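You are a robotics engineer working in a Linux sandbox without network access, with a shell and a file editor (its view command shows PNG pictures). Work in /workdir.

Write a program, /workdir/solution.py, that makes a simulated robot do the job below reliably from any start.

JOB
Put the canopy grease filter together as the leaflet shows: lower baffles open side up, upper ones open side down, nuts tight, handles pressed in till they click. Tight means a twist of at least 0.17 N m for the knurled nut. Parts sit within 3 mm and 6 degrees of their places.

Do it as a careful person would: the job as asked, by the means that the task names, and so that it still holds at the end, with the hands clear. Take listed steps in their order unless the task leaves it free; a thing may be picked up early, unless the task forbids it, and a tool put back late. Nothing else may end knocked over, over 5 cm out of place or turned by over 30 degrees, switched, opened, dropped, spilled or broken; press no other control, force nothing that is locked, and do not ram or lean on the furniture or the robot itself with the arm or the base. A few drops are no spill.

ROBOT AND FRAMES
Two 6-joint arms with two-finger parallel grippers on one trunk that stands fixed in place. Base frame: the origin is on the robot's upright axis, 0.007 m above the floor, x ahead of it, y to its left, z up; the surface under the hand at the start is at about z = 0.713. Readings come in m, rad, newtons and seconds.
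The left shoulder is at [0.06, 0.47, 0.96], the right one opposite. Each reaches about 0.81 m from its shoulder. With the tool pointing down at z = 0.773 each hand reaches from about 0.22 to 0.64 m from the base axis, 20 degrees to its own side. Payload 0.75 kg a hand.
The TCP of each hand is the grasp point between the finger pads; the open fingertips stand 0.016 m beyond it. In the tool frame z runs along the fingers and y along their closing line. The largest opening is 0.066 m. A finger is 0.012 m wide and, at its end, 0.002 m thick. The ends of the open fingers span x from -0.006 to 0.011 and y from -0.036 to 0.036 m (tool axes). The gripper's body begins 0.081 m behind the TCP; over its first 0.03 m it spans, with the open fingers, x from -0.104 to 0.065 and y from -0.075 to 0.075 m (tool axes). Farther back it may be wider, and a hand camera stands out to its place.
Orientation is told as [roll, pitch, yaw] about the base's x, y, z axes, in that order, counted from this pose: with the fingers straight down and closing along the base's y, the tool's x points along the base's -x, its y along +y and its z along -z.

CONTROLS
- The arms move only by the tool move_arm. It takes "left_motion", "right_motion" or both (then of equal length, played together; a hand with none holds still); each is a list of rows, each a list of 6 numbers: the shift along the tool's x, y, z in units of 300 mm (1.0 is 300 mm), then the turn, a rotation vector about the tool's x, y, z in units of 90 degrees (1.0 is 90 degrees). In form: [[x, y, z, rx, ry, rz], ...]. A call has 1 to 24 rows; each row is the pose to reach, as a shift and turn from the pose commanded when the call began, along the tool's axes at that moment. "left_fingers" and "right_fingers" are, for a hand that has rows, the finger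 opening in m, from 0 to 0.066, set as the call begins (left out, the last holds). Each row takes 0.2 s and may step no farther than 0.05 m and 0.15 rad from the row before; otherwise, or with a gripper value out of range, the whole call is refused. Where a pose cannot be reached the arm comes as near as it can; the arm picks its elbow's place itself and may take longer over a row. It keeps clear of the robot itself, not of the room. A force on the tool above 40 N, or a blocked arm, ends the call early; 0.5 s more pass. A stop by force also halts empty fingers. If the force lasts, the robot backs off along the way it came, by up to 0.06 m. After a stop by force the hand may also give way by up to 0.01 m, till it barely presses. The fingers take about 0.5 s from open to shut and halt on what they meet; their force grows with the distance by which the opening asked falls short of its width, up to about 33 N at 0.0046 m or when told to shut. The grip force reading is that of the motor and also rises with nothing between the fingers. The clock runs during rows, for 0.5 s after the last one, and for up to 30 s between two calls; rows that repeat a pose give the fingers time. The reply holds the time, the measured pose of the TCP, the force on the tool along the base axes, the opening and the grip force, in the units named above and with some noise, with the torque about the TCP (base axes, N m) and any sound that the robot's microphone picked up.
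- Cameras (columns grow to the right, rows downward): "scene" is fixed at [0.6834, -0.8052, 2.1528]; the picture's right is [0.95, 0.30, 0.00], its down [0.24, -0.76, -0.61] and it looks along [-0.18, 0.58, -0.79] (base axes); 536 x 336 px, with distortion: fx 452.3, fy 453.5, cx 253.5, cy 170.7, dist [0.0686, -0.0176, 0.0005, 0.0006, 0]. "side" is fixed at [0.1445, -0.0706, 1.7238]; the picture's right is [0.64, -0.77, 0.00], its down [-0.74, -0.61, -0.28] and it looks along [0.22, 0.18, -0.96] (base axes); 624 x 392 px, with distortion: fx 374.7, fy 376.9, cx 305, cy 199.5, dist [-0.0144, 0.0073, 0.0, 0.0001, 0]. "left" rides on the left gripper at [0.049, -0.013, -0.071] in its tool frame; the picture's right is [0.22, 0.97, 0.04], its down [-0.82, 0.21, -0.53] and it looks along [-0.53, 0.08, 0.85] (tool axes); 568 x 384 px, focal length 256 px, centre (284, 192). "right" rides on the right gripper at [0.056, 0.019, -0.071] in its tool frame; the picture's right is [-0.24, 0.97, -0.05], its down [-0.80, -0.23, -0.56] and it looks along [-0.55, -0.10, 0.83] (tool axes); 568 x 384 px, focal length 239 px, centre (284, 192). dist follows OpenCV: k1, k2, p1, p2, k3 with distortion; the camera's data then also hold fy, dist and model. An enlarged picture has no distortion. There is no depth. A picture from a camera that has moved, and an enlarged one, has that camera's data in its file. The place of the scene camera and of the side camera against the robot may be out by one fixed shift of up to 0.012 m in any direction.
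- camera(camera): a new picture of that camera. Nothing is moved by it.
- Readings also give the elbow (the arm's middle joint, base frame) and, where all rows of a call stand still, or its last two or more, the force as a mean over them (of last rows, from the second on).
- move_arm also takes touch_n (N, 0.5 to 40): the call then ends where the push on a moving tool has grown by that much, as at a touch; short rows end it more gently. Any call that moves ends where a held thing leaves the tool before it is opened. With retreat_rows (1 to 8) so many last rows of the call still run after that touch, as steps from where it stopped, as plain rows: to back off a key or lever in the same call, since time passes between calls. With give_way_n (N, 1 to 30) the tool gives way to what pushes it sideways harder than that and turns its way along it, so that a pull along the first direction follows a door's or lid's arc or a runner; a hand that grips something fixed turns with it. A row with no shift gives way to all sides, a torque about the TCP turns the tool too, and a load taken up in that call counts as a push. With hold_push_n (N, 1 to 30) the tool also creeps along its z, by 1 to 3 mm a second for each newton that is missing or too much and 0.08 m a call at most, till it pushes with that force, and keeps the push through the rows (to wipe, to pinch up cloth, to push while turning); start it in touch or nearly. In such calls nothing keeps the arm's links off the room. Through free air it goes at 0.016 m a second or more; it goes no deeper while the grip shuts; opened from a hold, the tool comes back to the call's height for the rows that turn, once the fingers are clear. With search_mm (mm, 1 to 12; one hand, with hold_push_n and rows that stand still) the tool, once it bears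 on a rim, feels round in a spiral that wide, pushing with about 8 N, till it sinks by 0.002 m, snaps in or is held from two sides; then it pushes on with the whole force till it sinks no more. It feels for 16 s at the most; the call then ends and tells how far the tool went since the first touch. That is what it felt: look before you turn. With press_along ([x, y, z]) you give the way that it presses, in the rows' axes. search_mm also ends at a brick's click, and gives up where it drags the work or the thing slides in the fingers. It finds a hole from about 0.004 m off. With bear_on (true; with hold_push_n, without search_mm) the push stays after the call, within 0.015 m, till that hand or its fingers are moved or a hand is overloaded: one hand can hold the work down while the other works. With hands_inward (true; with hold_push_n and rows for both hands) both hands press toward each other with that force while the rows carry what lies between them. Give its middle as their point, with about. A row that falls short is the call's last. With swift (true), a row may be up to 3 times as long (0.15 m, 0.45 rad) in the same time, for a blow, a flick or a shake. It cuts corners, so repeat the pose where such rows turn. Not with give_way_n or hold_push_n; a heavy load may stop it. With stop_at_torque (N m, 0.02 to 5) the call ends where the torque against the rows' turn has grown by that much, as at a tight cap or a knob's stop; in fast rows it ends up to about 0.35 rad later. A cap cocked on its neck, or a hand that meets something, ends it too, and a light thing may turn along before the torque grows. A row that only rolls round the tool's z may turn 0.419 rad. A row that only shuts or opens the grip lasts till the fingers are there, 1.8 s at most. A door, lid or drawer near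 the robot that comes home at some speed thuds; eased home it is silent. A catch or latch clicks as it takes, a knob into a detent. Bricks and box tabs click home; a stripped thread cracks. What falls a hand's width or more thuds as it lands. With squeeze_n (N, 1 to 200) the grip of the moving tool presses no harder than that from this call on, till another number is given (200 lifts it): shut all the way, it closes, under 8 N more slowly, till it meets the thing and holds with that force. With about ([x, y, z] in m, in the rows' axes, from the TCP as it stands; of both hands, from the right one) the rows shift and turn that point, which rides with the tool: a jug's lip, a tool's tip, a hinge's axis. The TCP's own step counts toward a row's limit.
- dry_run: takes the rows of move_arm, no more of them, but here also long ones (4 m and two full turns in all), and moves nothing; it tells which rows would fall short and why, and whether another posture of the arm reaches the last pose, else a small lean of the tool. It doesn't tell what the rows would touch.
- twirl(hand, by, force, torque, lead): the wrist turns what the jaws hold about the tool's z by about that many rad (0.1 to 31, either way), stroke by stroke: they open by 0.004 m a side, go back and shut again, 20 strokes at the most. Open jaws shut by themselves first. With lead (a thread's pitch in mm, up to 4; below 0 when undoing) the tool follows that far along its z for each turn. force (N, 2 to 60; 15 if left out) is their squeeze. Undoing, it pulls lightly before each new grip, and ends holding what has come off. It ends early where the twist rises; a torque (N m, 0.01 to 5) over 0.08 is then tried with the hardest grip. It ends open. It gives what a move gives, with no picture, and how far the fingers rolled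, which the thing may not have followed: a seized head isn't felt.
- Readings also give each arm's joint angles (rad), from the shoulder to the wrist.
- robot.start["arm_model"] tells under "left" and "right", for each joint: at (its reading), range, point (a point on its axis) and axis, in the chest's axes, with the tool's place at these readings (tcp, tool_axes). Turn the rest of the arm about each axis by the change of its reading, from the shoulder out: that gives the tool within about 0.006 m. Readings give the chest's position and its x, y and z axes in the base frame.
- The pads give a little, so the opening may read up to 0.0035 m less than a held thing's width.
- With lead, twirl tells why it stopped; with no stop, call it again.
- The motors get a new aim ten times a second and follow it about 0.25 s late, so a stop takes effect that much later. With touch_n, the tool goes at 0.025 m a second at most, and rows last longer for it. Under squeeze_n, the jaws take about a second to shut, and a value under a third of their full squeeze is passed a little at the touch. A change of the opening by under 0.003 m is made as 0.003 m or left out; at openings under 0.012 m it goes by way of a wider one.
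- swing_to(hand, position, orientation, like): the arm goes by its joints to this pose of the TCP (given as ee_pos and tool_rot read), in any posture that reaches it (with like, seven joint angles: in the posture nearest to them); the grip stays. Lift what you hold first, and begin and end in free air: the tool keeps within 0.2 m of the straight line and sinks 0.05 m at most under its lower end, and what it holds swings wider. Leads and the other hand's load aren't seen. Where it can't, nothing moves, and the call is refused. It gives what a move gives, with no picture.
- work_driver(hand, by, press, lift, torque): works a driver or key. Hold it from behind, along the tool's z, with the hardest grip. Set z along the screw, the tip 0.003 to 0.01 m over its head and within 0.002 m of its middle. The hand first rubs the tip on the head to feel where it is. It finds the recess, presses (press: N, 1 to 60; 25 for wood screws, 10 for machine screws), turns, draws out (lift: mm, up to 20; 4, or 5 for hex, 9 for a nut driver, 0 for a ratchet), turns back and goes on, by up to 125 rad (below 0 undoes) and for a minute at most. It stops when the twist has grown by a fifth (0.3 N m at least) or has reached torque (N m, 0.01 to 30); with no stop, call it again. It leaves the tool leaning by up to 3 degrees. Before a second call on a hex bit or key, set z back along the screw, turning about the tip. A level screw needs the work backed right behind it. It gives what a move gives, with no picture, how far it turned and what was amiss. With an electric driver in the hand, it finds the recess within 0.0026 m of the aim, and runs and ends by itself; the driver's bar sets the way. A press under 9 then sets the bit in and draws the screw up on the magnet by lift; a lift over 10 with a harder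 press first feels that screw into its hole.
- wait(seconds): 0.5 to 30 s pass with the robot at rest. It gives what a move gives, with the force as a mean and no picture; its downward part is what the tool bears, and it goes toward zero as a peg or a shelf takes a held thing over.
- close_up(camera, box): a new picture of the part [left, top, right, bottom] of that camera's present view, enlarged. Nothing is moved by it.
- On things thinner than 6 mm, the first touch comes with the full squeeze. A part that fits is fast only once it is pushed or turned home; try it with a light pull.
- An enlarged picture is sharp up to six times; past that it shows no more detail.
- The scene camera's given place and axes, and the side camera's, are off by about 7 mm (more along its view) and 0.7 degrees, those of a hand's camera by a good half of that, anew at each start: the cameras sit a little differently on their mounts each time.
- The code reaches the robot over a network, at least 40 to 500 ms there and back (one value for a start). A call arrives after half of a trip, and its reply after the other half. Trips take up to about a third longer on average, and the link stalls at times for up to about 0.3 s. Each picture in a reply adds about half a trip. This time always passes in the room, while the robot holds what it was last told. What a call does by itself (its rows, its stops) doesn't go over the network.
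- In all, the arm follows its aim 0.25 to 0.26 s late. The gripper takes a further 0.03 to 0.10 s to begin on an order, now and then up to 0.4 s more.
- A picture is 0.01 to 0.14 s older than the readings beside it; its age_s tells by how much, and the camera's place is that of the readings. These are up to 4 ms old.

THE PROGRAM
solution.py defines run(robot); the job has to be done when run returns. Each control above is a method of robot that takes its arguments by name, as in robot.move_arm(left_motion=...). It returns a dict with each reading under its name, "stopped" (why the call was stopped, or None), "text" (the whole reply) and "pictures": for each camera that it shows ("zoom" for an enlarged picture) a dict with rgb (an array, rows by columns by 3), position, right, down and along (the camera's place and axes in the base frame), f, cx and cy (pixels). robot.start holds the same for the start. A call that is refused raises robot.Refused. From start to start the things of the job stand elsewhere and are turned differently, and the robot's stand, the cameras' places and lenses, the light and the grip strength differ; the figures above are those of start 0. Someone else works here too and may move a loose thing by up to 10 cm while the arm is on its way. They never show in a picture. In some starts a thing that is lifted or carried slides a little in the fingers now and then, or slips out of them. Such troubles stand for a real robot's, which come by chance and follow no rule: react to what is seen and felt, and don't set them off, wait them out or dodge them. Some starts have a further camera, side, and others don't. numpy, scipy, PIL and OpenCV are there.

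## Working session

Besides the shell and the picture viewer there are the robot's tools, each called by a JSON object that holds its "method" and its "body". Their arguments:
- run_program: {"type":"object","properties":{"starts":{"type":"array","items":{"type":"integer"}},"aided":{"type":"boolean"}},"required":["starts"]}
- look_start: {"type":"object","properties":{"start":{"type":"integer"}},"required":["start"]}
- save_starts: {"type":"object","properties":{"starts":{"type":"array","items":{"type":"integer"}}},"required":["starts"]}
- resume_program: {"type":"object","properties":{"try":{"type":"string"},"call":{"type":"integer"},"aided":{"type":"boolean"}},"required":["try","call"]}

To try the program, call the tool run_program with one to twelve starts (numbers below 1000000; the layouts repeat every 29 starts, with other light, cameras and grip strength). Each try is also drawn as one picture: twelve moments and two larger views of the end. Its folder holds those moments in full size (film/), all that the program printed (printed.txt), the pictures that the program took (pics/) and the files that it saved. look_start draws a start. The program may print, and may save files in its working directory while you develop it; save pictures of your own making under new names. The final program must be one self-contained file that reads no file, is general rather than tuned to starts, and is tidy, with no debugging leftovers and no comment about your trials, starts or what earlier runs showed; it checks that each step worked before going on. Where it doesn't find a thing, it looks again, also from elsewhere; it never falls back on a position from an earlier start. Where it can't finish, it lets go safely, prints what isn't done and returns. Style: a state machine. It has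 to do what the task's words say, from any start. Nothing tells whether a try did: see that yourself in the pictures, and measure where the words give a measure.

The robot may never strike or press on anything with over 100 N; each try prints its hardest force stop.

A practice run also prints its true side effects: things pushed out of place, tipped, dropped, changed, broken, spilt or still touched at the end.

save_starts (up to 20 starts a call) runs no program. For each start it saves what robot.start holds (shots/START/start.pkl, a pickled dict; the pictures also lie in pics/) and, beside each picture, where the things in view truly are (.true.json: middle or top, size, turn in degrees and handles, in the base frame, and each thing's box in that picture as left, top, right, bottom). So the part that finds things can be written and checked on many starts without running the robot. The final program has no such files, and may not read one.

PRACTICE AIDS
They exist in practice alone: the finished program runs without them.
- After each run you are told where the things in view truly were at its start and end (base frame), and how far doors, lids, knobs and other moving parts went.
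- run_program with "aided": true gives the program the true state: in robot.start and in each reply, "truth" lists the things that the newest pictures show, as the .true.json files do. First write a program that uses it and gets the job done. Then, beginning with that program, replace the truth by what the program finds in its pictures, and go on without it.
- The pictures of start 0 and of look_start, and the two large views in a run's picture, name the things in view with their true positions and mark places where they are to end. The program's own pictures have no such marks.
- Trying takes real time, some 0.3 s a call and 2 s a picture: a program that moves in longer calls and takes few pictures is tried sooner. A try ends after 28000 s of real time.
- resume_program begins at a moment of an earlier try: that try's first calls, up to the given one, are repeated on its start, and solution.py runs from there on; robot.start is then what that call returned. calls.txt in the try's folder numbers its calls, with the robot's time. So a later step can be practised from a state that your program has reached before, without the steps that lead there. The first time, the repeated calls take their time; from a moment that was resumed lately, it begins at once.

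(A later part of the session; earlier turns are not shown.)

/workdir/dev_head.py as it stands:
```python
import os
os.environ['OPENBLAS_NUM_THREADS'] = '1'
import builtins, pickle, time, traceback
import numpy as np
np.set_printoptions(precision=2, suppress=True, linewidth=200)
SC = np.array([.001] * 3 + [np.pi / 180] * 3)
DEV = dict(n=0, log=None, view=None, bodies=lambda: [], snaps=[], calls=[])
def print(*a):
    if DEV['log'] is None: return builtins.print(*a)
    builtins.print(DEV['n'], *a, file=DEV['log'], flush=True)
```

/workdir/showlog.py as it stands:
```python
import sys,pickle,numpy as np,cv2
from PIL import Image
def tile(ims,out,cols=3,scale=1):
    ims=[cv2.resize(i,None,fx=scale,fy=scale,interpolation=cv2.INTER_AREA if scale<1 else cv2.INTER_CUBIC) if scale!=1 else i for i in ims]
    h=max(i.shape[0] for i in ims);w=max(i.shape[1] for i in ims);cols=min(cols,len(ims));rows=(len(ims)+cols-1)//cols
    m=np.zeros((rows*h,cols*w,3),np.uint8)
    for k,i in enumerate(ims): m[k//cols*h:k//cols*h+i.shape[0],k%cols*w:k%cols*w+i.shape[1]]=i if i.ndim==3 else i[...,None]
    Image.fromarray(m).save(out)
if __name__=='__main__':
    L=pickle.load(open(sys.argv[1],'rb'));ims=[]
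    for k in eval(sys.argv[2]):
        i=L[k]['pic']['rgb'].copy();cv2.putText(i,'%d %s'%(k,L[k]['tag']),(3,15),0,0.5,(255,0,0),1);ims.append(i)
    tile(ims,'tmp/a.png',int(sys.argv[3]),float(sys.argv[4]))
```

```bash
cd /workdir && cat src/55_table.py src/60_arm.py
```

```text
KIT = {"comb": 2, "block": 1, "handle": 2, "strip": 2, "baffle": 9, "nut": 4}
LEAST_LIKENESS = {"comb": 0.5, "block": 0.5, "handle": 0.45, "strip": 0.58, "baffle": 0.6, "nut": 0.64}
UPSIDE_DOWN = pose([0, 0, 13.8 * MM], rot_x(np.pi))
STANCES = {"baffle": [np.eye(4), UPSIDE_DOWN],
           "handle": [pose([0, 0, 10 * MM]), pose([0, 0, 5 * MM], rot_x(np.pi / 2)),
                      pose([0, 0, 11 * MM], rot_x(np.pi / 2))]}


class Table:
    """What lies where: the frame, the loose parts, and the fitted parts with their seats in the frame."""

    def __init__(self, frame):
        self.frame, self.level, self.parts, self.fitted = frame, frame.pose[2, 3], [], {}
        self.wall = pose([0, 0.59, 0])
        self.leaflet = pose([0.58, 0.2, 0], rot_z(-np.pi / 2))
        self.area = None

    @property
    def assembly(self):
        return [self.frame, *self.fitted]

    @property
    def bodies(self):
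        return self.assembly + self.parts

    def of_kind(self, kind):
        return [part for part in self.parts if part.kind == kind]

    def missing(self, kind):
        return KIT[kind] - sum(body.kind == kind for body in self.bodies)

    def set_frame(self, place):
        self.frame.pose = pose([*place[:2, 3], self.level], rot_z(heading(place)))
        for part, seat in self.fitted.items():
            part.pose = self.frame.pose @ seat

    def overlaps(self, body):
        return any(min(other.distance(body.core).min(), 1 if other is self.frame else body.distance(other.core).min())
                   < (1 if "handle" in (body.kind, other.kind) else 6) * MM
                   for other in self.bodies if other is not body)

    def near(self, body):
        """The bodies that may hide some of this one."""
        return [other for other in self.bodies if other is not body and other.distance(body.core).min() < 45 * MM]

    def find(self, views, low, high):
        """Adds the parts still missing that the views show between these corners."""
        plain = Evidence(views, low, high, self.level)
        for kind in filter(self.missing, KIT):
            evidence = plain if kind != "handle" else Evidence([tinted(v, kind) for v in views], low, high, self.level)
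            found = []
            for stance in STANCES.get(kind, [np.eye(4)]):
                for place in evidence.matches(Body(kind, raised(stance, self.level)), 3 * self.missing(kind) + 8):
                    body = Body(kind, place)
                    best = best_views(views, body)
                    if best and not self.overlaps(body):
                        doubt = spread(3, [10, 5, 5], place[:3, :3]) if kind == "handle" else spread([3, 3, 0.6], [0.2, 0.2, 2])
                        fit([tinted(v, kind) for v in best], [body], [Unknown(body, doubt, body.middle)], self.near(body), (3, 2, 1.2), 6.0)
                        found.append((likeness(best, body, self.near(body)), body))
            out, missing = [], self.missing(kind)  #dev
            for share, body in sorted(found, key=lambda item: -item[0]):
                if not self.overlaps(body): out.append('%.2f' % share)  #dev
                if share > LEAST_LIKENESS[kind] and self.missing(kind) and not self.overlaps(body):
                    self.parts.append(body)
            print(kind, *out[:missing], '|', *out[missing:missing + 1])  #dev

    def check_face(self, views, baffle):
        """Corrects which way up a baffle lies; tells whether the views show that."""
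        reliefs = [relief(view, baffle, self.near(baffle)) for view in best_views(views, baffle, 10)]
        reliefs = [value for value in reliefs if value is not None]
        if reliefs and (np.median(reliefs) > 0.11) != baffle.upright:
            print('flip', baffle.middle, np.array(reliefs))  #dev
            baffle.pose = baffle.pose @ UPSIDE_DOWN
            doubt = spread([6, 1, 0.5], [0.2, 0.2, 0.5], baffle.pose[:3, :3])
            locate(best_views(views, baffle), [baffle], Unknown(baffle, doubt), self.near(baffle))
        return bool(reliefs)

    def find_bounds(self, views):
        """Finds the foot of the wall on the left and that of the leaflet behind the parts."""
        corners = np.concatenate([body.corners for body in self.bodies])
        line = Body("line", pose(self.level * UP), Shape([box((-205, 205), (0, 0.3), (0, 0.3))], spacing=4 * MM))

        def foot(low, high, way, play):
            for place in Evidence(views, low, high, self.level).matches(line, 40):
                turned = wrap(heading(place) - way, np.pi)
                place = pose(place[:3, 3], rot_z(way + turned))
                x, y, _ = apply(inv(place), corners).T
                if abs(turned) < play and -0.12 < y[np.abs(x) < 0.17].max(initial=-1) < 6 * MM:
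                    yield place

        x, y, _ = self.frame.pose[:3, 3]
        self.wall = next(foot((0.15, corners[:, 1].max() - 0.05), (0.9, 0.9), 0, 0.35), pose([0, corners[:, 1].max(), 0]))
        across = heading(self.wall) - np.pi / 2
        self.leaflet = next((place for place in foot((x + 0.12, -0.15), (0.9, 0.6), across, 0.07) if abs(place[1, 3] - y) < 0.13),
                            pose([corners[np.abs(corners[:, 1] - y) < 0.17, 0].max(), y, 0], rot_z(across)))
        corners = np.r_[corners, apply(self.leaflet, [(-0.35, -0.005, 0), (0.35, -0.005, 0)])]
        self.area = cv2.convexHull(np.float32(corners[:, :2]))[:, 0]
        print("bounds", [(v[:2, 3], round(heading(v) / DEG)) for v in (self.wall, self.leaflet)])  #dev

    def room(self, points):
        """How far points stay from the wall, the leaning leaflet and the robot's own base plate."""
        wall = -apply(inv(self.wall), points)[..., 1]
        local = apply(inv(self.leaflet), points)
        leaflet = np.maximum(np.abs(local[..., 0]) - 0.22, 0.6 * (points[..., 2] - self.level) - 0.8 * local[..., 1])
        plate = np.maximum(points[..., 0] - 0.175, points[..., 2] - 0.86)
        return np.minimum(np.minimum(wall, leaflet), plate)

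    def distance(self, points, ignore=()):
        """How far points stay from the room and all things in it, up to 25 mm."""
        result = np.minimum(self.room(points), 25 * MM)
        x, y, z = np.moveaxis(points, -1, 0)
        for body in self.bodies:
            if body not in ignore:
                low, high = body.corners.min(0) - 25 * MM, body.corners.max(0) + 25 * MM
                near = (z < high[2]) & (y > low[1]) & (y < high[1]) & (x > low[0]) & (x < high[0])
                if near.any():
                    result[near] = np.minimum(result[near], body.distance(points[near]))
        return result

    def clearance(self, places, opening, ignore=()):
        """How much room a hand has at each of these poses; it needs more, the farther from its fingertips."""
        points = carried(places, HULL + opening * HULL_OPENING)
        above_table = np.where(HULL_OPENING[:, 1] == 0, points[..., 2] - self.level, 1)
        return (np.minimum(self.distance(points, ignore), above_table) - 0.04 * (TIP[2] - HULL[:, 2])).min(-1)

    def free_spots(self, part, count):
        """Poses at which the part, on the same face as now, would lie clear of all else; and by how much."""
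        cell, low = 2 * MM, self.area.min(0) - 0.2
        free = np.zeros(((np.ptp(self.area, axis=0) + 0.4) / cell).astype(int)[::-1], np.uint8)
        cv2.fillConvexPoly(free, np.int32((self.area - low) / cell), 1)
        for body in self.bodies:
            if body is not part and body not in part.riders:
                cv2.fillConvexPoly(free, cv2.convexHull(np.int32((body.corners[:, :2] - low) / cell)), 0)
        lying = Body(part.kind, pose(rotation=levelled(part.pose[:3, :3])))
        lying.pose = shifted(lying.pose, -np.r_[lying.middle[:2], lying.corners[:, 2].min()])
        spots = np.c_[RANDOM.uniform(self.area.min(0), self.area.max(0), (count, 2)), np.full(count, self.level)]
        places = pose(spots, rot_z(RANDOM.uniform(-np.pi, np.pi, count)))
        distances = cv2.distanceTransform(free, cv2.DIST_L2, 3) * cell
        for points in (lying.corners, lying.skin):
            column, row = np.moveaxis((carried(places, points)[..., :2] - low) / cell, -1, 0).astype(int)
            room = distances[row, column].min(1)
            places, room = places[room > 5 * MM], room[room > 5 * MM]
        return places @ lying.pose, room


# ---------------------------------------------------------------------------
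# The arms. Poses are those of the true tool: the joint readings corrected by
# offsets that are found from pictures at the start.
# ---------------------------------------------------------------------------

UPPER_ARM, ELBOW_SET, FOREARM, HAND = np.hypot(0.3, 0.06), np.arctan2(0.06, 0.3), 0.3, 0.1997
FLANGE = np.array([[0, 0, 1.0], [0, 1, 0], [-1, 0, 0]])
DOWN = np.diag([-1.0, 1.0, -1.0])
TIP = np.array([3.5, 0, 16]) * MM
JOINT_LOW = np.array([-2.0, -1.2, 0.36, -2.0, 0.15, -2.98])
JOINT_HIGH = np.array([2.0, 1.2, 2.9, 2.0, 2.15, 2.98])
JOINT_SAG = np.array([0, 0.012, 0, 0, 0, 0])
JOINT_PLAY = np.array([0.002, 0.014, 0.004, 0.002, 0.0015, 0.0015])
WIDE_OPEN = 66 * MM


class Trouble(Exception):
    """A step did not work; the state machine decides how to go on."""


def hand_points():
    """Points on the surface of the shut hand, and for each the way it goes as the fingers open."""
    points = []
    for z in (16, 13, 9, 4, -2, -9, -17, -26, -37, -50, -65):
        x0, x1, inner, outer = (np.interp(-z, -np.array(FINGER)[:, 0], column) for column in np.array(FINGER).T[1:])
        section = [(x, outer) for x in np.linspace(x0, x1, 3 if z > 5 else 5)] + [(x0, inner), (x1, inner)] * (z < 10)
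        points += [(x, side * y, z, side) for x, y in section for side in SIDES]
    points += [(x, y, -81, 0) for x in (-45, -20, 5, 30) for y in (-75, -50, 50, 75)]
    points += [(x, y, z, 0) for y in (-25, 0, 25) for x, z in ((-60, -81), (-82, -83), (-104, -85), (-125, -135))]
    points += [(x, y, z, 0) for y in (-35, 0, 35) for x, z in ((40, -72), (68, -60), (75, -90))]
    points += [(x, side * y, z, 0) for side in SIDES for x in (-45, 32) for y, z in ((75, -111), (50, -215))]
    points = np.array(points)
    return points[:, :3] * MM, np.outer(points[:, 3], [0, 0.5, 0])


HULL, HULL_OPENING = hand_points()


class Arm:
    def __init__(self, robot, name):
        self.robot, self.name = robot, name
        self.shoulder = np.array([0.06, 0.47 if name == "left" else -0.47, 0.96])
        self.offsets, self.trend = np.zeros(6), np.zeros(6)
        self.load = self.grasp = None
        self.read(robot.start)
        self.sought = self.readings
        self.lens = View(robot.start["pictures"][name])
        self.lens.pose = self.told_mount = self.mount = inv(self.pose) @ self.lens.pose
        self.masks = {}

    def forward(self, joints):
        waist, shoulder, elbow, a, b, c = np.transpose(joints)
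        rotation = rot_z(waist) @ rot_y(shoulder + elbow - np.pi / 2)
        wrist = (self.shoulder + UPPER_ARM * (rot_z(waist) @ rot_y(shoulder + ELBOW_SET))[..., 2]
                 + FOREARM * rotation[..., 0])
        rotation = rotation @ rot_x(a) @ rot_y(b) @ rot_x(c) @ FLANGE
        return pose(wrist + HAND * rotation[..., 2], rotation)

    def inverse(self, places):
        """Joint angles for one pose or many; beyond reach the arm is stretched toward it."""
        wrist = places[..., :3, 3] - HAND * places[..., :3, 2] - self.shoulder
        waist = np.arctan2(wrist[..., 1], wrist[..., 0])
        span = np.clip(norm(wrist), 0.05, UPPER_ARM + FOREARM - 1e-9)
        shoulder = (np.arctan2(norm(wrist[..., :2]), wrist[..., 2]) - ELBOW_SET
                    - np.arccos((UPPER_ARM ** 2 + span ** 2 - FOREARM ** 2) / (2 * UPPER_ARM * span)))
        elbow = ELBOW_SET + np.arccos((span ** 2 - UPPER_ARM ** 2 - FOREARM ** 2) / (2 * UPPER_ARM * FOREARM))
        m = (rot_z(waist) @ rot_y(shoulder + elbow - np.pi / 2)).swapaxes(-1, -2) @ places[..., :3, :3] @ FLANGE.T
        return np.stack([waist, shoulder, elbow, np.arctan2(m[..., 1, 0], -m[..., 2, 0]),
                         np.arccos(np.clip(m[..., 0, 0], -1, 1)), np.arctan2(m[..., 0, 1], m[..., 0, 2])], -1)

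    def leeway(self, places):
        """How far (rad) the joint nearest to its limit stays from it; below zero out of reach."""
        joints = self.inverse(places)
        return np.minimum(joints - JOINT_LOW, JOINT_HIGH - joints).min(-1)

    def jacobian(self, joints):
        here = self.forward(joints)
        return np.array([step_between(here, self.forward(joints + 1e-4 * axis)) for axis in np.eye(6)]).T / 1e-4

    def read(self, reply):
        rotation = Rotation.from_euler("xyz", reply[self.name + "_tool_rot"]).as_matrix() @ DOWN
        self.note(pose(reply[self.name + "_ee_pos"], rotation))
        self.opening = reply[self.name + "_grip_width"]
        self.reply = reply

    def note(self, told):
        self.readings = self.inverse(told)
        if self.load:
            self.load.move_to(self.pose @ inv(self.grasp))

    @property
    def joints(self):
        return self.readings + self.offsets

    @property
    def pose(self):
        return self.forward(self.joints)

    @property
    def tip(self):
        return apply(self.pose, TIP)

    def line(self, start, end, pace):
        """Joint angles row by row: the tool goes straight, turns as its joints allow, and keeps a load level."""
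        first, last = self.forward(start), self.forward(end)
        points = apply(inv(self.grasp), self.load.shape.corners) if self.load else [TIP]
        count = int(norm(apply(last, points) - apply(first, points)).max() / pace) + 1
        for _ in range(3):
            share = np.linspace(0, 1, count + 1)[:, None]
            even = start + share * (end - start)
            rotations = self.forward(even)[:, :3, :3]
            if self.load:
                up = unit(first[2, :3] + share * (last[2, :3] - first[2, :3]))
                rotations = turn(cross((rotations @ up[..., None])[..., 0], UP)) @ rotations
            path = self.inverse(pose(first[:3, 3] + share * (last[:3, 3] - first[:3, 3]), rotations))
            path = np.clip(even + wrap(path - even), np.minimum(JOINT_LOW, start), np.maximum(JOINT_HIGH, start))
            steepest = norm(turn_vector(rotations[1:] @ rotations[:-1].swapaxes(1, 2))).max() / 0.13
            if steepest < 1:
                break
            count = int(count * steepest) + 1
        return list(path[1:])

    def path(self, targets, pace=0.04):
        path = [self.sought + self.offsets]
        for target in targets:
            path += self.line(path[-1], np.clip(self.inverse(target), JOINT_LOW, JOINT_HIGH), pace)
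        return path

    def aim(self, joints):
        """The pose to command so that the joints come to rest at these angles, friction allowed for."""
        return self.forward(joints - self.offsets - JOINT_SAG + self.trend * JOINT_PLAY)

    def move(self, *targets, pace=0.04, rest=0, fingers=None, **options):
        """Goes through the poses in straight lines, by so many metres a row."""
        path = self.path(targets, pace)
        path += path[-1:] * rest
        aims = [self.aim(path[0])]
        for before, joints in zip(path, path[1:]):
            self.trend = np.clip(self.trend + (joints - before) / 0.0015, -1, 1)
            step = step_between(aims[-1], self.aim(joints))
            count = int(max(norm(step[:3]) / 0.049, norm(step[3:]) / 0.148)) + 1
            aims += [stepped(aims[-1], step * (k + 1) / count) for k in range(count)]
        if fingers is not None:
            options[self.name + "_fingers"] = float(np.clip(fingers, 0, WIDE_OPEN))
        for k in range(0, len(aims) - 1, 24):
            steps = [step_between(np.eye(4), inv(aims[k]) @ aim) for aim in aims[k + 1:k + 25]]
            rows = (np.array(steps) / np.repeat([0.3, np.pi / 2], 3)).tolist()
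            self.read(self.robot.move_arm(**{self.name + "_motion": rows}, **options))
            if self.reply["stopped"]:
                self.sought = self.readings
                raise Trouble(f"the {self.name} arm was stopped: {self.reply['stopped']}")
        self.sought = path[-1] - self.offsets

    def miss(self, target, points):
        """By how much the worst of some points of the tool is off: sideways, and in height."""
        error = apply(self.pose, points) - apply(target, points)
        return np.array([norm(error[:, :2]).max(), abs(error[:, 2].mean())])

    def settle(self, target, within, points=(TIP,), tries=8):
        """Corrects till the points are within so many mm of their places, sideways and in height."""
        for attempt in range(tries):
            DEV['settle'] = (attempt, self.miss(target, points) / MM)  #dev
            if (self.miss(target, points) < np.multiply(within, MM) * (1 + 0.1 * attempt)).all():
                return True
            self.sought = self.sought + (0.6 if attempt else 0.85) * (self.readings - self.sought)
            self.move(target, rest=1)
        return False

    def unmasked(self, view, opening):
        """The pixels of one of this hand's views that the fingers leave free."""
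        key = (round(opening / MM), view.focal, *view.centre, self.mount.round(3).tobytes())
        if key not in self.masks:
            grid = np.stack(np.meshgrid(*[np.arange(1.5, n, 4) for n in view.size]), -1)
            rays = np.c_[((grid - view.centre) / view.focal).reshape(-1, 2), np.ones(grid.size // 2)]
            hidden = finger_shape(opening, FINGER).hides(apply(self.mount, 0.3 * rays), self.mount[:3, 3])
            hidden = cv2.resize(np.float32(hidden.reshape(grid.shape[:2])), tuple(view.size))
            self.masks = dict([*self.masks.items()][-10:])
            self.masks[key] = cv2.erode(np.uint8(hidden < 0.2), np.ones((5, 5), np.uint8))
        return self.masks[key]

    def look(self, point=None, zoom=1.0):
        """A new picture from this hand's camera, enlarged round a point."""
        middle = self.lens.size / 2 if point is None else self.lens.project(
            apply(self.told_mount @ inv(self.pose @ self.mount), point))
        view = close_up(self.robot, self.name, self.lens.size, middle, zoom)
        self.note(view.pose @ inv(self.told_mount))
        view.pose, view.free = self.pose @ self.mount, self.unmasked(view, self.opening)
        view.arm, view.readings = self, self.readings
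        return view

    def find_mount(self):
        """Finds where the camera sits from its picture of the open fingers; tells whether that worked."""
        views = [self.look(), self.look(self.tip, 2.0)]
        fingers = [Body("fingers", np.eye(4), finger_shape(self.opening, FINGER[:2]))]
        for view in views:
            view.pose, view.free = self.told_mount, np.ones_like(view.free)
        share, _ = locate(views, fingers, Unknown(views, spread(6, 0.35)), tries=6000, keep=3)
        if share < 0.66:
            print(self.name, "mount", share)  #dev
            return False
        self.mount = views[0].pose
        self.lens.free = self.unmasked(self.lens, WIDE_OPEN)
        return True


def close_up(robot, camera, size, middle, zoom):
    half = size / zoom / 2
    middle = np.clip(middle, half, size - half)
    corners = [int(round(x)) for x in (*(middle - half), *(middle + half))]
    return View(robot.close_up(camera=camera, box=corners)["pictures"]["zoom"])


class Calibration:
    """Kalman filter over the frame's pose, both arms' joint offsets and their cameras' mounts."""

    def __init__(self, arms, frame):
        self.arms, self.frame = arms, frame
        joints = np.diag((np.array([0.7, 0.7, 0.7, 2.5, 1.5, 3.0]) * DEG) ** 2)
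        self.covariance = block_diag(spread([15, 15, 10], [0.02, 0.02, 2]), *[joints, spread(0.3, 0.3)] * 2)

    def take_in(self, view):
        """Learns from one hand camera's view of the frame, if that shows it well."""
        arm = view.arm
        tool = arm.forward(view.readings + arm.offsets)
        view.pose = tool @ arm.mount
        first = 6 + 12 * self.arms.index(arm)
        slopes = np.zeros((6, 30))
        slopes[:, :6] = -lever(tool[:3, 3] - self.frame.pose[:3, 3])
        slopes[:, first:first + 6] = arm.jacobian(view.readings + arm.offsets)
        slopes[:, first + 6:first + 12] = np.kron(np.eye(2), tool[:3, :3]) @ lever(-TIP)
        unknown = Unknown(view, slopes @ self.covariance @ slopes.T + spread(0.6, 0.2), tool[:3, 3])
        share, count = locate([view], [self.frame], unknown)
        if share < .65: print(arm.name, "cal", round(share, 2), count, unknown.total / SC)  #dev
        if share < 0.55 or count < 200:
            return False
        gain = self.covariance @ slopes.T @ np.linalg.inv(unknown.prior)
        self.covariance = self.covariance - gain @ (unknown.prior - unknown.covariance) @ gain.T
        steps = (gain @ unknown.total).reshape(5, 6)
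        self.frame.pose = stepped(self.frame.pose, steps[0])
        for arm, offsets, mount in zip(self.arms, steps[1::2], steps[2::2]):
            arm.offsets = arm.offsets + offsets
            arm.mount = stepped(pose(TIP), mount) @ pose(-TIP) @ arm.mount
        return True
```

```bash
cd /workdir && cat src/70_survey.py src/75_plan.py
```

```text
# ---------------------------------------------------------------------------
# Looking round with the hand cameras.
# ---------------------------------------------------------------------------

WORK_LOW, WORK_HIGH, ROUGH_LEVEL = np.array([0.15, -0.47]), np.array([0.8, 0.72]), 0.72


def grid(low, high, level, spacing):
    x, y = np.meshgrid(*[np.arange(a + spacing / 2, b, spacing) for a, b in zip(low, high)])
    return np.c_[x.ravel(), y.ravel(), np.full(x.size, level)]


class Surveyor:
    def __init__(self, robot):
        self.robot = robot
        self.left, self.right = self.arms = Arm(robot, "left"), Arm(robot, "right")
        self.table = Table(Body("frame", pose([0.4, 0.1, ROUGH_LEVEL])))
        self.views = []
        DEV['bodies'] = lambda: self.table.bodies  #dev

    def park(self, arm):
        place = pose(arm.shoulder + [0.26, 0, 0.04], DOWN)
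        if norm(step_between(arm.pose, place)[:3]) > 0.03:
            arm.move(*self.route(arm, place))

    def route(self, arm, place):
        """Poses that lead up, over everything and down to this one, with the load kept low."""
        load = [arm.load, *arm.load.riders] if arm.load else []
        body = [apply(inv(arm.pose), part.skin) for part in load]
        lowest = np.concatenate([[TIP], *body])
        height = max(b.corners[:, 2].max() for b in self.table.bodies if b not in load) + 14 * MM
        start, end = (raised(p, max(0, height - apply(p, lowest)[:, 2].min())) for p in (arm.pose, place))
        middle = arm.line(arm.inverse(start), np.clip(arm.inverse(end), JOINT_LOW, JOINT_HIGH), 0.04)
        options = []
        for attempt in range(40):
            detour = RANDOM.normal(size=3) * (0.02 + 0.002 * attempt)
            via = [shifted(arm.forward(middle[len(middle) * k // 3]), [*detour[:2], abs(detour[2]) / 2])
                   for k in (1, 2) if attempt]
            places = arm.forward(np.array(arm.path([start, *via, end])[len(arm.path([start])) - 1:]))
            room = self.table.clearance(places, arm.opening, load)
            for points in body:
                points = carried(places, points)
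                room = np.minimum(room, np.minimum(self.table.distance(points, load), points[..., 2] - self.table.level).min(1))
            options.append((room.min(), via))
            if room.min() > min(10 * MM, room[0] - MM, room[-1] - MM):
                break
        room_left, via = max(options, key=lambda option: option[0])
        if attempt: print('route', attempt, round(room_left / MM), room[[0, -1]] / MM)  #dev
        return [start, *via, end, place]

    def look_at(self, points, weights=1.0, arms=None, roll=None, lean=None, heights=(0.11, 0.22)):
        """Takes a picture from the safe pose that shows the points best."""
        options, count = [], 900
        for arm in arms or self.arms:
            places = np.tile(np.eye(4), (count, 1, 1))
            spots = RANDOM.choice(points, count, p=None if np.isscalar(weights) else weights / weights.sum())
            places[:, :3, 3] = spots + RANDOM.uniform(-0.17, 0.17, (count, 3))
            places[:, 2, 3] = self.table.level + RANDOM.uniform(*heights, count)
            rolls = RANDOM.uniform(-2.8, 2.8, count) if roll is None else RANDOM.normal(roll, 0.15, count)
            scatter = RANDOM.normal(size=(count, 3)) * [0.22, 0.22, 0]
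            outward = np.angle((places[:, :3, 3] - arm.shoulder) @ [1, 1j, 0])
            places[:, :3, :3] = (Rotation.from_rotvec(np.outer(outward, UP))
                                 * Rotation.from_rotvec(scatter + (0 if lean is None else lean))
                                 * Rotation.from_rotvec(np.outer(rolls, UP))).as_matrix() @ DOWN
            safe = arm.leeway(places) > 0.1
            safe[safe] = self.table.room(carried(places[safe], HULL + WIDE_OPEN * HULL_OPENING)).min(1) > 0.03
            if not safe.any():
                continue
            places, cameras = places[safe], places[safe] @ arm.mount
            seen = arm.lens.shows(arm.lens.project(apply(arm.told_mount, carried(np.linalg.inv(cameras), points))), 10)
            worth = (seen * weights * sharpness(cameras[:, None], arm.lens.focal, points)).sum(1)
            worth *= 1 - 0.05 * np.abs(arm.inverse(places) - arm.joints).max(1) - 0.6 * (lean is not None) * norm(scatter[safe])
            options.append((worth.max(), arm, places[worth.argmax()]))
        if not options:
            raise Trouble("no hand can see that place")
        _, arm, place = max(options, key=lambda option: option[0])
        self.travel(arm, place, fingers=WIDE_OPEN)
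        return arm.look()

    def travel(self, arm, place, **options):
        self.park(self.right if arm is self.left else self.left)
        arm.move(*self.route(arm, place), rest=1, **options)

    def find_frame(self):
        """Finds the frame roughly, in the scene camera's picture or else in a hand camera's."""
        for arm in self.arms[::-1]:
            self.park(arm)
        frame, scene = self.table.frame, View(self.robot.start["pictures"]["scene"])
        for attempt in range(10):
            spot = frame.pose[:3, 3] + RANDOM.normal(size=3) * [0.03, 0.1, 0] * (attempt > 0)
            if attempt % 3:
                view = self.look_at(grid(spot[:2] - 0.15, spot[:2] + 0.15, ROUGH_LEVEL, 0.06), heights=(0.18, 0.26))
            else:
                zoom = norm(spot - scene.pose[:3, 3]) / scene.focal / (1.7 * MM)
                view = close_up(self.robot, "scene", scene.size, scene.project(spot), max(zoom, 1))
            for place in Evidence([view], WORK_LOW, WORK_HIGH, ROUGH_LEVEL).matches(Body("frame", pose(ROUGH_LEVEL * UP)), 4):
                body = Body("frame", place)
                share, count = locate([view], [body], Unknown(body, spread(12, [2, 2, 3])))
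                print("frame", attempt, round(share, 2), count)  #dev
                if share > 0.52 and count > 200:
                    frame.pose = pose(view.on_level(view.project(body.pose[:3, 3]), ROUGH_LEVEL),
                                      rot_z(wrap(heading(body.pose), np.pi)))
                    return
        raise Trouble("the frame is not in sight")

    def calibrate(self):
        """Finds each camera's mount and each arm's joint offsets from views of the frame."""
        frame, views = self.table.frame, []
        calibration = Calibration(self.arms, frame)
        rim = np.array([(x, y, 20) for x in (-90, 90) for y in (-130, -45, 45, 130)]) * MM
        postures = [(0, 0, 0), (-1, 0.3, -0.1), (-1.8, -0.2, -0.3), (-0.4, -0.3, -0.4), (0.8, 0.3, -0.3), (1.8, -0.2, 0)]
        for arm in self.arms:
            mounted, good = False, 0
            for roll, *lean in postures * 3:
                view = self.look_at(apply(frame.pose, rim), arms=[arm], roll=roll, lean=np.r_[lean, 0], heights=(0.11, 0.17))
                if not mounted:
                    mounted = arm.find_mount()
                    view.free = arm.unmasked(view, arm.opening)
                if mounted and calibration.take_in(view):
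                    views.append(view)
                    good += 1
                    if good == len(postures):
                        break
            if good < 4:
                raise Trouble(f"the {arm.name} hand's camera could not be calibrated")
        calibration = Calibration(self.arms, frame)
        for view in views:
            calibration.take_in(view)
        for view in views:
            view.pose = view.arm.forward(view.readings + view.arm.offsets) @ view.arm.mount
        self.table.level, self.views = frame.pose[2, 3], views
        print('offsets', self.left.offsets / DEG, self.right.offsets / DEG, frame.pose[:3, 3] / MM)  #dev

    def sweep(self, views, points, arms, most, times=1):
        """Adds views till the points have been seen well, or no more of them can be."""
        for _ in range(most):
            cover = sum((sharpness(v.pose, v.focal, points) * v.shows(v.project(points), 8) for v in views),
                        np.zeros(len(points)))
            if (cover < times).mean() < 0.03:
                break
            views.append(self.look_at(points, np.exp(-1.5 * cover), arms))

    def survey(self):
        """Looks over the table till the whole kit is found."""
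        table = self.table
        points = grid(WORK_LOW + 0.04, WORK_HIGH - [0.08, 0.04], table.level, 0.035)
        self.sweep(self.views, points[points[:, 1] < 0], [self.right], 7)
        self.sweep(self.views, points[points[:, 1] > 0], [self.left], 7)
        for attempt in range(6):
            table.find(self.views, WORK_LOW, WORK_HIGH)
            unsure = [baffle for baffle in table.of_kind("baffle") if not table.check_face(self.views, baffle)]
            if any(map(table.missing, KIT)):
                self.sweep(self.views, points[table.room(points) > 0], self.arms, 4, 2 + attempt)
            elif sum(baffle.upright for baffle in table.of_kind("baffle")) != 5:
                self.views += [self.look_at(baffle.core) for baffle in unsure or table.of_kind("baffle")]
            else:
                break
        table.find_bounds(self.views)


# ---------------------------------------------------------------------------
# Choosing grasps. A grasp is the pose of the tool in the axes of the part.
# ---------------------------------------------------------------------------

# For each kind, in mm: the width between the fingers, where along it, and how far below its top.
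GRIPS = {"baffle": (30, (0, -10, 10, -22, 22), (10, 5)),
         "comb": (18, (0,), (10, 6)),
         "strip": (18, (0, -10, 10), (6,)),
         "nut": (22, (0,), (9,)),
         "handle": (10, (0,), (10,)),
         "block": (60, (0, -15, 15), (8,))}
PITCHES = np.array([0, -10, 10, -20, 20, -28, 28, -35, 35, -41, 41])
ROLLS = np.array([0, -8, 8, -15, 15])


def grasps_for(part):
    """Grasps from above across the part's width, and what each costs."""
    width, offsets, depths = GRIPS[part.kind]
    yaws = np.arange(0, 360, 15 if part.kind == "nut" else 180)
    offset, depth, yaw, pitch, roll = np.array(list(itertools.product(offsets, depths, yaws, PITCHES, ROLLS))).T
    cost = (offset / 15) ** 2 + 0.1 * (max(depths) - depth) + 0.5 * (pitch / 30) ** 2 + (roll / 8) ** 2
    up = np.round(levelled(part.pose[:3, :3])[2])
    axes = np.c_[[1, 0, 0], cross(up, np.eye(3)[0]), up]
    low, high = part.shape.bulk[0]
    height = abs((high - low) @ up)
    depth = np.minimum(depth, height / MM - 1 - 5 * np.abs(np.sin(pitch * DEG)) - (width / 2 + 3) * np.abs(np.sin(roll * DEG)))
    tips = np.c_[offset * MM, 0 * offset, height / 2 - depth * MM]
    grasps = pose((low + high) / 2, axes) @ pose(tips, rot_z(yaw * DEG) @ rot_x(roll * DEG) @ rot_y(pitch * DEG) @ DOWN)
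    holds = depth + 4 * np.abs(np.sin(pitch * DEG)) - width / 2 * np.abs(np.sin(roll * DEG)) > 1.9
    return grasps[holds] @ pose(-TIP), cost[holds]


def turned_seats(kind, seats):
    """Each seat in all the turns in which the part fits it."""
    turns = pose(rotation=rot_z(np.arange(0, 360, 45 if kind == "nut" else 180) * DEG))
    return np.concatenate([seat @ turns for seat in seats])


class Planner(Surveyor):
    def effort(self, arm, places, part, least=3 * MM):
        """What it costs to have the hand on a part at each of these poses; infinite where it can't be."""
        leeway = arm.leeway(places.reshape(-1, 4, 4)).reshape(places.shape[:-2])
        cost = np.where(leeway > 0.02, np.maximum(0, 1 - leeway / 0.25), np.inf)
        if least is not None and np.isfinite(cost).any():
            room = self.table.clearance(places[np.isfinite(cost)], GRIPS[part.kind][0] * MM, self.with_riders(part))
            cost[np.isfinite(cost)] += np.where(room > least, 3 * np.maximum(0, 1 - room / (11 * MM)), np.inf)
        return cost

    def with_riders(self, part):
        """The part, and for the block the handles that stand in it."""
        return [part] + [handle for handle in self.table.of_kind("handle") if part.kind == "block"
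                         and handle.upright and part.distance(handle.core).max() < 25 * MM]

    def seat_efforts(self, arm, part, grasps, seats):
        """For each grasp, what it costs to bring the part to the handiest of the seats."""
        places = (self.table.frame.pose @ turned_seats(part.kind, seats))[:, None] @ grasps
        handiest = np.argsort(self.effort(arm, places, part, None), 0, "stable")[:2]
        return self.effort(arm, places[handiest, np.arange(len(grasps))], part, MM).min(0)

    def best_grasp(self, part, seats):
        """The cost, arm and grasp to take a part with; one that doesn't reach a seat costs more."""
        grasps, cost = grasps_for(part)
        options = []
        for arm in self.arms:
            total = cost + self.effort(arm, part.pose @ grasps, part)
            usable = np.isfinite(total)
            if seats and usable.any():
                total[usable] += np.minimum(self.seat_efforts(arm, part, grasps[usable], seats) + cost[usable], 5)
            options.append((total.min(), arm, grasps[total.argmin()]))
        return min(options, key=lambda option: option[0])

    def best_spot(self, arm, seats):
        """Where to put the load down: close by, and so that a hand can take it on to a seat."""
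        part = arm.load
        spots, room = self.table.free_spots(part, 40000)
        cost = self.effort(arm, spots @ arm.grasp, part, None) if len(spots) else np.zeros(0)
        if not np.isfinite(cost).any():
            raise Trouble(f"there is no room to put the {part.kind} down")
        spots, room = spots[np.isfinite(cost)][:400], room[np.isfinite(cost)][:400]
        cost = self.effort(arm, spots @ arm.grasp, part) + 3 * norm(spots[:, :3, 3] - part.pose[:3, 3])
        cost += 2 * np.maximum(0, 1 - room / (18 * MM)) + 0.1 * np.abs(arm.inverse(spots @ arm.grasp) - arm.joints).max(1)
        if seats:
            grasps, onward = grasps_for(part)
            options = []
            for taker in self.arms:
                total = 2 * onward + self.seat_efforts(taker, part, grasps, seats)
                best = np.argsort(total)[:12]
                places = spots[:, None] @ grasps[best]
                pick = (self.effort(taker, places, part, None) + total[best]).argmin(1)
                options.append(self.effort(taker, places[np.arange(len(spots)), pick], part) + total[best][pick])
            cost += np.minimum(np.min(options, 0), 10 + 30 * norm(spots[:, :3, 3] - self.table.frame.middle))
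        if not np.isfinite(cost.min()):
            raise Trouble(f"there is no room to put the {part.kind} down")
        print('spot', len(spots), round(cost.min(), 2), spots[cost.argmin(), :2, 3])  #dev
        return spots[cost.argmin()]
```

```bash
cd /workdir && cat src/80_handle.py src/90_job.py; cat sv.py lg.sh
```

```text
# ---------------------------------------------------------------------------
# Handling one part: taking it, putting it down, lowering it into its seat.
# ---------------------------------------------------------------------------

class Handler(Planner):
    def confirm(self, part, view):
        """Refines where a loose part lies; tells whether it is there at all."""
        before, others = part.pose, self.table.near(part)
        doubt = spread(2, 3) if part.kind == "handle" else spread([2.5, 2.5, 0.6], [0.3, 0.3, 1.5])
        locate([tinted(view, part.kind)], [part], Unknown(part, doubt, part.middle), others, 500)
        share = likeness([view], part, others)
        print('confirm', part.kind, round(share, 2), step_between(before, part.pose) / SC)  #dev
        return share > 0.42

    def take(self, arm, part, grasp):
        width = GRIPS[part.kind][0] * MM
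        self.travel(arm, raised(part.pose @ grasp, 45 * MM), fingers=WIDE_OPEN)
        DEV['tag'] = 'pick'  #dev
        if not self.confirm(part, arm.look()):
            raise Trouble(f"the {part.kind} is not where it was")
        place = part.pose @ grasp
        room = self.table.clearance(place, width, self.with_riders(part))
        gap = np.clip(room / 2, 1.5 * MM, min(6 * MM, (WIDE_OPEN - width) / 2))
        above = raised(place, part.corners[:, 2].max() - apply(place, TIP)[2] + 7 * MM)
        arm.move(above, pace=0.012, rest=1, fingers=width + 2 * gap)
        arm.settle(above, (min(gap / MM / 2, 2), 3))
        a = DEV['settle']  #dev
        arm.move(place, pace=0.006, rest=1)
        arm.settle(place, (3, 1), tries=3)
        arm.move(rest=1, fingers=0)
        print('take', arm.name, part.kind, 'room', round(room / MM, 1), a, DEV['settle'], 'w', arm.opening / MM, arm.reply[arm.name + '_grip_force'], step_between(place, arm.pose) / SC)  #dev
        if not -4.5 * MM < arm.opening - width < 2 * MM:
            arm.move(rest=1, fingers=arm.opening + 2 * gap)
            raise Trouble(f"the {part.kind} is not between the fingers")
        across = place[:3, 1]
        centred = shifted(part.pose, across * (across @ (arm.tip - apply(place, TIP))))
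        part.riders = {rider: inv(part.pose) @ rider.pose for rider in self.with_riders(part)[1:]}
        arm.load, arm.grasp = part, inv(centred) @ arm.pose
        arm.move(raised(place, 35 * MM), pace=0.012, rest=1)
        self.check_load(arm, arm.look())

    def check_load(self, arm, view):
        """Finds how the part sits in the fingers: as before, unless the view clearly shows that it slid."""
        part, before, results = arm.load, arm.grasp, []
        for handicap, doubt in ((0, spread([1, 0.3, 0.4], [0.5, 0.4, 0.3], arm.pose[:3, :3])),
                                (0.06, spread([3, 0.4, 2.5], [3, 4, 1], arm.pose[:3, :3]))):
            part.pose = arm.pose @ inv(before)
            share, _ = locate([tinted(view, part.kind)], [part], Unknown(part, doubt, arm.tip), part.riders, 800)
            results.append((share - handicap, part.pose))
            if share > 0.85:
                break
        share, place = max(results, key=lambda result: result[0])
        part.move_to(place)
        arm.grasp = inv(place) @ arm.pose
        print('load', np.array([r[0] for r in results]), _, step_between(np.eye(4), before @ inv(arm.grasp)) / SC)  #dev
        if share < 0.35:
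            raise Trouble(f"the {part.kind} does not show in the fingers")

    def check_frame(self, view):
        """Finds where the frame stands as seen from this view; tells whether it is there at all."""
        table = self.table
        table.set_frame(table.frame.pose)
        unknown = Unknown(table.assembly, spread([2, 2, 0.7], [0.2, 0.2, 0.7]))
        share, count = locate([view], table.assembly, unknown, table.parts, 500)
        print('frame', round(share, 2), count, unknown.total / SC)  #dev
        return share > 0.45 and count > 60

    def let_go(self, arm):
        place, arm.load = arm.forward(arm.sought + arm.offsets), None
        arm.move(rest=2, fingers=arm.opening + 10 * MM)
        arm.move(raised(place, 35 * MM), pace=0.012)

    def put_down(self, arm, spot):
        self.travel(arm, raised(spot @ arm.grasp, 12 * MM))
        arm.settle(raised(spot @ arm.grasp, 12 * MM), (3, 2))
        arm.move(spot @ arm.grasp, pace=0.005, rest=1)
        arm.settle(spot @ arm.grasp, (4, 1.5), tries=2)
        arm.load.move_to(pose([*arm.load.pose[:2, 3], spot[2, 3]], levelled(arm.load.pose[:3, :3])))
        self.let_go(arm)

    def misfit(self, part, seat):
        """For each end of a part, how far it is from its seat, along the frame's axes."""
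        ends = np.outer(SIDES, [part.shape.high[0], 0, 0])
        return apply(inv(self.table.frame.pose) @ part.pose, ends) - apply(seat, ends)

    def way_in(self, arm, seat, step):
        """Poses of the load in the frame, from over the guides down to where it is let go."""
        if step.kind != "baffle":
            return [raised(seat, step.entry + 3 * MM), raised(seat, step.release)]
        ways = []
        for end in SIDES:
            hinge = pose([end * arm.load.shape.high[0], 0, apply(seat, arm.load.shape.corners)[:, 2].min()])
            low, high = step.entry / 4, step.entry + 7 * MM
            slope = (high - low) / (2 * arm.load.shape.high[0])
            stages = [(5, step.entry + 5 * MM, slope), (5, low, slope), (-2, low, slope), (-3.5, low, 0), (0, step.release, 0)]
            ways.append([hinge @ pose([-end * back * MM, 0, height], rot_y(end * tilt)) @ inv(hinge) @ seat
                         for back, height, tilt in stages])
        return min(ways, key=lambda way: self.effort(arm, self.table.frame.pose @ way[2:3] @ arm.grasp, arm.load, 0)[0])

    def lower_in(self, arm, seat, step):
        """Lines the load up over its seat and lowers it between the guides."""
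        part, frame = arm.load, self.table.frame
        way = self.way_in(arm, seat, step)
        self.travel(arm, frame.pose @ raised(way[0], 6 * MM) @ arm.grasp)
        for _ in range(6):
            DEV['tag'] = 'over'  #dev
            view = arm.look()
            self.check_load(arm, view)
            if not self.check_frame(view):
                raise Trouble("the frame is not where it was")
            first, *rest = frame.pose @ way @ arm.grasp
            arm.settle(first, (step.play, 1.5), apply(inv(arm.pose), part.core[[0, -1]]))
            arm.move(*rest, pace=0.003, rest=1)
            print('lower', DEV['settle'], self.misfit(part, seat).ravel() / MM)  #dev
            DEV['tag'] = 'in'  #dev
            self.check_load(arm, arm.look())
            print('   in', self.misfit(part, seat).ravel() / MM)  #dev
            if self.misfit(part, seat)[:, 2].max() < step.release + 5 * MM:
                return
            arm.move(raised(arm.pose, step.entry), frame.pose @ raised(way[0], 6 * MM) @ arm.grasp, pace=0.008, rest=1)
        raise Trouble(f"the {part.kind} does not go in")


# ---------------------------------------------------------------------------
# The job, as a state machine. Each state is a method that returns the next.
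# ---------------------------------------------------------------------------

Step = collections.namedtuple("Step", "name kind seats entry release play")
CROSSWISE = rot_z(np.pi / 2)
STEPS = [
    Step("lower baffles", "baffle", [pose(np.array([0, k * PITCH, 2]) * MM) for k in range(-2, 3)], 26 * MM, 2 * MM, 1.3),
    Step("combs", "comb", [pose(np.array([a * STUD_X, 0, 16]) * MM, CROSSWISE) for a in SIDES], 33 * MM, 6 * MM, 0.8),
    Step("upper baffles", "baffle", [pose(np.array([0, (k + 0.5) * PITCH, 20]) * MM) @ UPSIDE_DOWN for k in range(-2, 2)], 14 * MM, 0, 1.3),
    Step("clamp strips", "strip", [pose(np.array([a * STUD_X, 0, 34]) * MM, CROSSWISE) for a in SIDES], 15 * MM, MM, 0.7),
]


class Job(Handler):
    def __init__(self, robot):
        super().__init__(robot)
        self.step = self.arm = None

    def free_seats(self, step):
        return [seat for seat in step.seats
                if all(norm(seat[:3, 3] - taken[:3, 3]) > MM for taken in self.table.fitted.values())]

    def prepare(self):
        self.find_frame()
        self.calibrate()
        self.survey()
        return self.choose

    def choose(self):
        table = self.table
        table.set_frame(table.frame.pose)
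        self.step = next((step for step in STEPS if self.free_seats(step)), None)
        if self.step is None:
            return None
        strays = [part for part in table.parts if (np.abs(apply(inv(table.frame.pose), part.middle)[:2]) < [0.1, 0.14]).all()]
        if strays:
            self.part = min(strays, key=lambda part: part.kind != "block")
            return self.clear
        return self.fetch

    def clear(self):
        part = self.part
        cost, arm, grasp = self.best_grasp(part, [])
        print('== clear', part.kind, cost)  #dev
        self.take(arm, part, grasp)
        self.put_down(arm, self.best_spot(arm, []))
        return self.choose

    def fetch(self):
        step = self.step
        seats = [raised(seat, step.release) for seat in self.free_seats(step)]
        parts = [part for part in self.table.of_kind(step.kind) if part.upright == (seats[0][2, 2] > 0)]
        cost, self.arm, grasp, part = min(((*self.best_grasp(part, seats), part) for part in parts), key=lambda option: option[0])
        print('== fetch', step.name, round(cost, 2), self.arm.name, part.middle[:2], apply(grasp, TIP) / MM, grasp[:3, 2])  #dev
        if not np.isfinite(cost):
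            raise Trouble(f"no {step.kind} can be taken")
        self.part = part
        self.take(self.arm, part, grasp)
        return self.bring

    def bring(self):
        arm, step, part = self.arm, self.step, self.arm.load
        seats = turned_seats(step.kind, self.free_seats(step))
        cost = self.effort(arm, raised(self.table.frame.pose, step.release) @ seats @ arm.grasp, part, MM)
        cost -= 0.5 * norm((self.table.frame.pose @ seats)[:, :3, 3] - arm.shoulder)
        cost += 0.1 * np.abs(arm.inverse(self.table.frame.pose @ seats @ arm.grasp) - arm.joints).max(1)
        if not np.isfinite(cost.min()):
            self.put_down(arm, self.best_spot(arm, [raised(seat, step.release) for seat in self.free_seats(step)]))
            return self.choose
        seat = seats[cost.argmin()]
        self.lower_in(arm, seat, step)
        self.let_go(arm)
        self.table.parts.remove(part)
        self.table.fitted[part] = seat
        return self.choose

    def recover(self):
        table, part = self.table, self.part
        for arm in self.arms:
            if arm.load and "left the tool" in str(arm.reply["stopped"]):
                arm.load = None
            if arm.load:
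                self.put_down(arm, self.best_spot(arm, []))
        table.parts.remove(part)
        views = []
        for reach in (0.08, 0.16, 0.25):
            self.sweep(views, grid(part.middle[:2] - reach, part.middle[:2] + reach, table.level, 0.03), self.arms, 3, 2)
            table.find(views, part.middle[:2] - reach - 0.15, part.middle[:2] + reach + 0.15)
            if not table.missing(part.kind):
                if part.kind == "baffle":
                    table.check_face(views, table.parts[-1])
                return self.choose
        return None
from xv import *
# sv.py cols scale run:n,n,.. run:a-b[:tag] ... [x]
ims=[]
for a in sys.argv[3:]:
  if a=='x': continue
  r,ns,*tag=a.split(':');r=r.replace('/','_start')
  for s in record(r)['snaps']:
    if any((int(n.split('-')[0])<=s['n']<=int(n.split('-')[-1])) for n in ns.split(',')) and (not tag or s['tag'] in tag[0].split(',')): ims.append(draw(loadview(r,s),[Body(*b) for b in s['bodies']] if 'x' not in sys.argv else [],f"{r[4:]} {s['n']} {s['tag']}"))
tile(ims[:24],'tmp/a.png',int(sys.argv[1]),float(sys.argv[2]))
# lg.sh run from to
awk -v a=$2 -v b=$3 '$1+0>=a && $1+0<=b' runs/$1/log.txt | cut -c1-${4:-150}
```

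View /workdir/start0/pics/000_side.png

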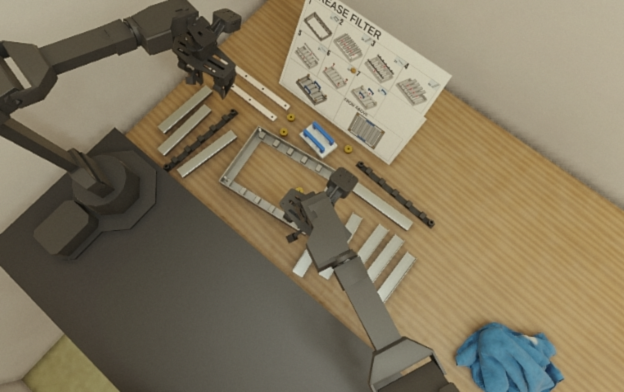

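```bash
cd /workdir && ls runs; ls runs/015_start10 runs/015_start10/ck; tail -5 runs/015_start10/calls.txt | cut -c1-200; tail -25 runs/015_start10/log.txt | cut -c1-170; df -h . | tail -1; cat xv.py
```

```text
011_start0
011_start1
011_start2
011_start3
011_start4
011_start5
011_start6
011_start7
011_start8
011_start9
012_start10
012_start11
012_start12
012_start13
012_start14
012_start15
012_start16
012_start17
012_start18
012_start19
013_start29
013_start30
013_start31
013_start33
013_start34
013_start35
013_start37
013_start38
013_start39
013_start40
013_start44
013_start46
014_start0
014_start10
014_start3
014_start5
015_start0
015_start10
015_start13
015_start3
015_start5
015_start7
runs/015_start10:
calls.txt
ck
film
film.png
log.txt
pics
printed.txt
rec.pkl
solution.py

runs/015_start10/ck:
115.pkl
138.pkl
157.pkl
177.pkl
191.pkl
213.pkl
230.pkl
252.pkl
268.pkl
282.pkl
350.pkl
381.pkl
398.pkl
414.pkl
437.pkl
484.pkl
524.pkl
552.pkl
63.pkl
83.pkl
99.pkl
548 872.1 s move_arm
549 874.2 s move_arm
550 874.4 s close_up
551 876.7 s move_arm
552 877.9 s move_arm
506    in [ 2.52 -1.98 15.69  2.04 -1.98 16.13]
508 load [0.9] 222 [ 0.18  0.1  -0.35  0.04 -0.16 -0.1 ]
508 frame 0.48 1318 [ 1.36 -0.73  1.98  0.33 -0.32  0.55]
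514 lower (5, array([0.81, 0.59])) [ 0.24  0.28  9.99  1.65  0.29 10.57]
515 load [0.82 0.84] 226 [ 0.01 -0.1   1.08  0.2  -2.03  0.07]
515    in [ 0.24  0.42  6.31  1.55  0.63 16.88]
517 load [0.89] 212 [ 0.    0.06 -0.18  0.03 -0.4  -0.57]
517 frame 0.48 1292 [-0.43  0.03  1.97  0.37 -0.54  0.23]
521 lower (3, array([0.61, 1.93])) [ 1.38  0.03  1.61 -0.25  0.04  2.66]
522 load [0.81 0.76] 211 [-0.07 -0.02  0.17  0.07 -0.09 -0.1 ]
522    in [ 1.68  0.32  1.2  -0.61  0.34  2.92]
524 == fetch clamp strips 3.01 left [0.64 0.46] [0. 0. 1.] [ 0.  0. -1.]
527 confirm strip 0.93 [-0.4   0.09  0.3   0.04  0.04  0.03]
533 take left strip room 15.8 (0, array([1.63, 2.39])) (2, array([0.06, 3.28])) w 17.2 33.0 [-1.8  -0.69 -3.29  0.05  0.43 -0.13]
535 load [0.91] 220 [ 0.55  0.15 -0.25 -0.49  0.01  0.06]
537 load [0.77 0.86] 222 [-0.2  -0.27 -2.89 -2.    1.02 -0.17]
537 frame 0.52 1290 [-1.05 -0.79  1.19 -0.11  0.09 -0.43]
542 lower (4, array([0.47, 0.31])) [ 5.62 -4.02 13.85  4.23 -3.98 18.44]
543 load [0.85 0.85] 214 [-0.09 -0.11  0.55 -0.07  0.05 -0.09]
543    in [ 5.68 -4.18 14.5   3.65 -4.15 18.39]
545 load [0.93] 218 [-0.21  0.09  0.05 -0.12  0.67  0.03]
545 frame 0.53 1322 [-0.13  0.29  1.49 -0.17 -0.12 -0.25]
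549 lower (3, array([0.66, 0.1 ])) [ 0.54 -0.11  1.45  0.61 -0.1   2.34]
550 load [0.84 0.82] 213 [-0.67 -0.07  0.26  0.    0.75 -0.07]
550    in [0.86 0.24 3.64 0.02 0.26 0.25]
/dev/vda        252G  2.5G   79G   4% /
import glob,sys
for f in ['dev_head.py']+sorted(glob.glob('src/*.py')): exec(compile(open(f).read(),f,'exec'))
import json
from showlog import tile
def rundir(r): return sorted(glob.glob(f'runs/{r}*' if '_' not in str(r) else f'runs/{r}'))[-1]
import functools
@functools.lru_cache(4)
def record(r):
    R=pickle.load(open(rundir(r)+'/rec.pkl','rb'));fs=sorted(glob.glob(rundir(r)+'/pics/*_zoom.png'),key=lambda f:int(f.split('/')[-1].split('_')[0]))
    ns=[c[0] for c in R['calls'] if c[1]=='close_up'];R['files']=dict(zip(ns,fs if not R.get('resumed') else fs[-len(ns):]));return R
def loadview(r,s):
    f=record(r)['files'][s['n']][:-4];p=json.load(open(f+'.json'));p['rgb']=cv2.imread(f+'.png')[...,::-1];v=View(p,s['pose']);v.n=s['n'];v.cam=s['cam']
    v.free=cv2.resize(np.unpackbits(s['free'],1)[:,:v.size[0]//4],tuple(v.size),interpolation=cv2.INTER_NEAREST);return v
def draw(view,bodies,text='',s=1,labels=None):
    im=cv2.resize(view.rgb,None,fx=s,fy=s,interpolation=cv2.INTER_CUBIC)
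    fr=cv2.resize(view.free,None,fx=s,fy=s,interpolation=cv2.INTER_NEAREST)
    im[(fr==0)]=np.minimum(im[fr==0].astype(int)+[0,0,40],255)
    for k,b in enumerate(bodies):
        o=Outline(view,b,bodies,3.0)
        for p,g in zip(o.pixels,o.support()):
            x,y=((p+.5)*s).astype(int);im[y:y+1,x:x+1]=(0,255,0) if g>.5 else (255,0,0)
        if labels and len(o): cv2.putText(im,labels[k],tuple((o.pixels.mean(0)*s).astype(int).tolist()),0,0.4,(0,0,255),1)
    cv2.putText(im,text,(3,15),0,0.5,(255,0,255),1);return im
```

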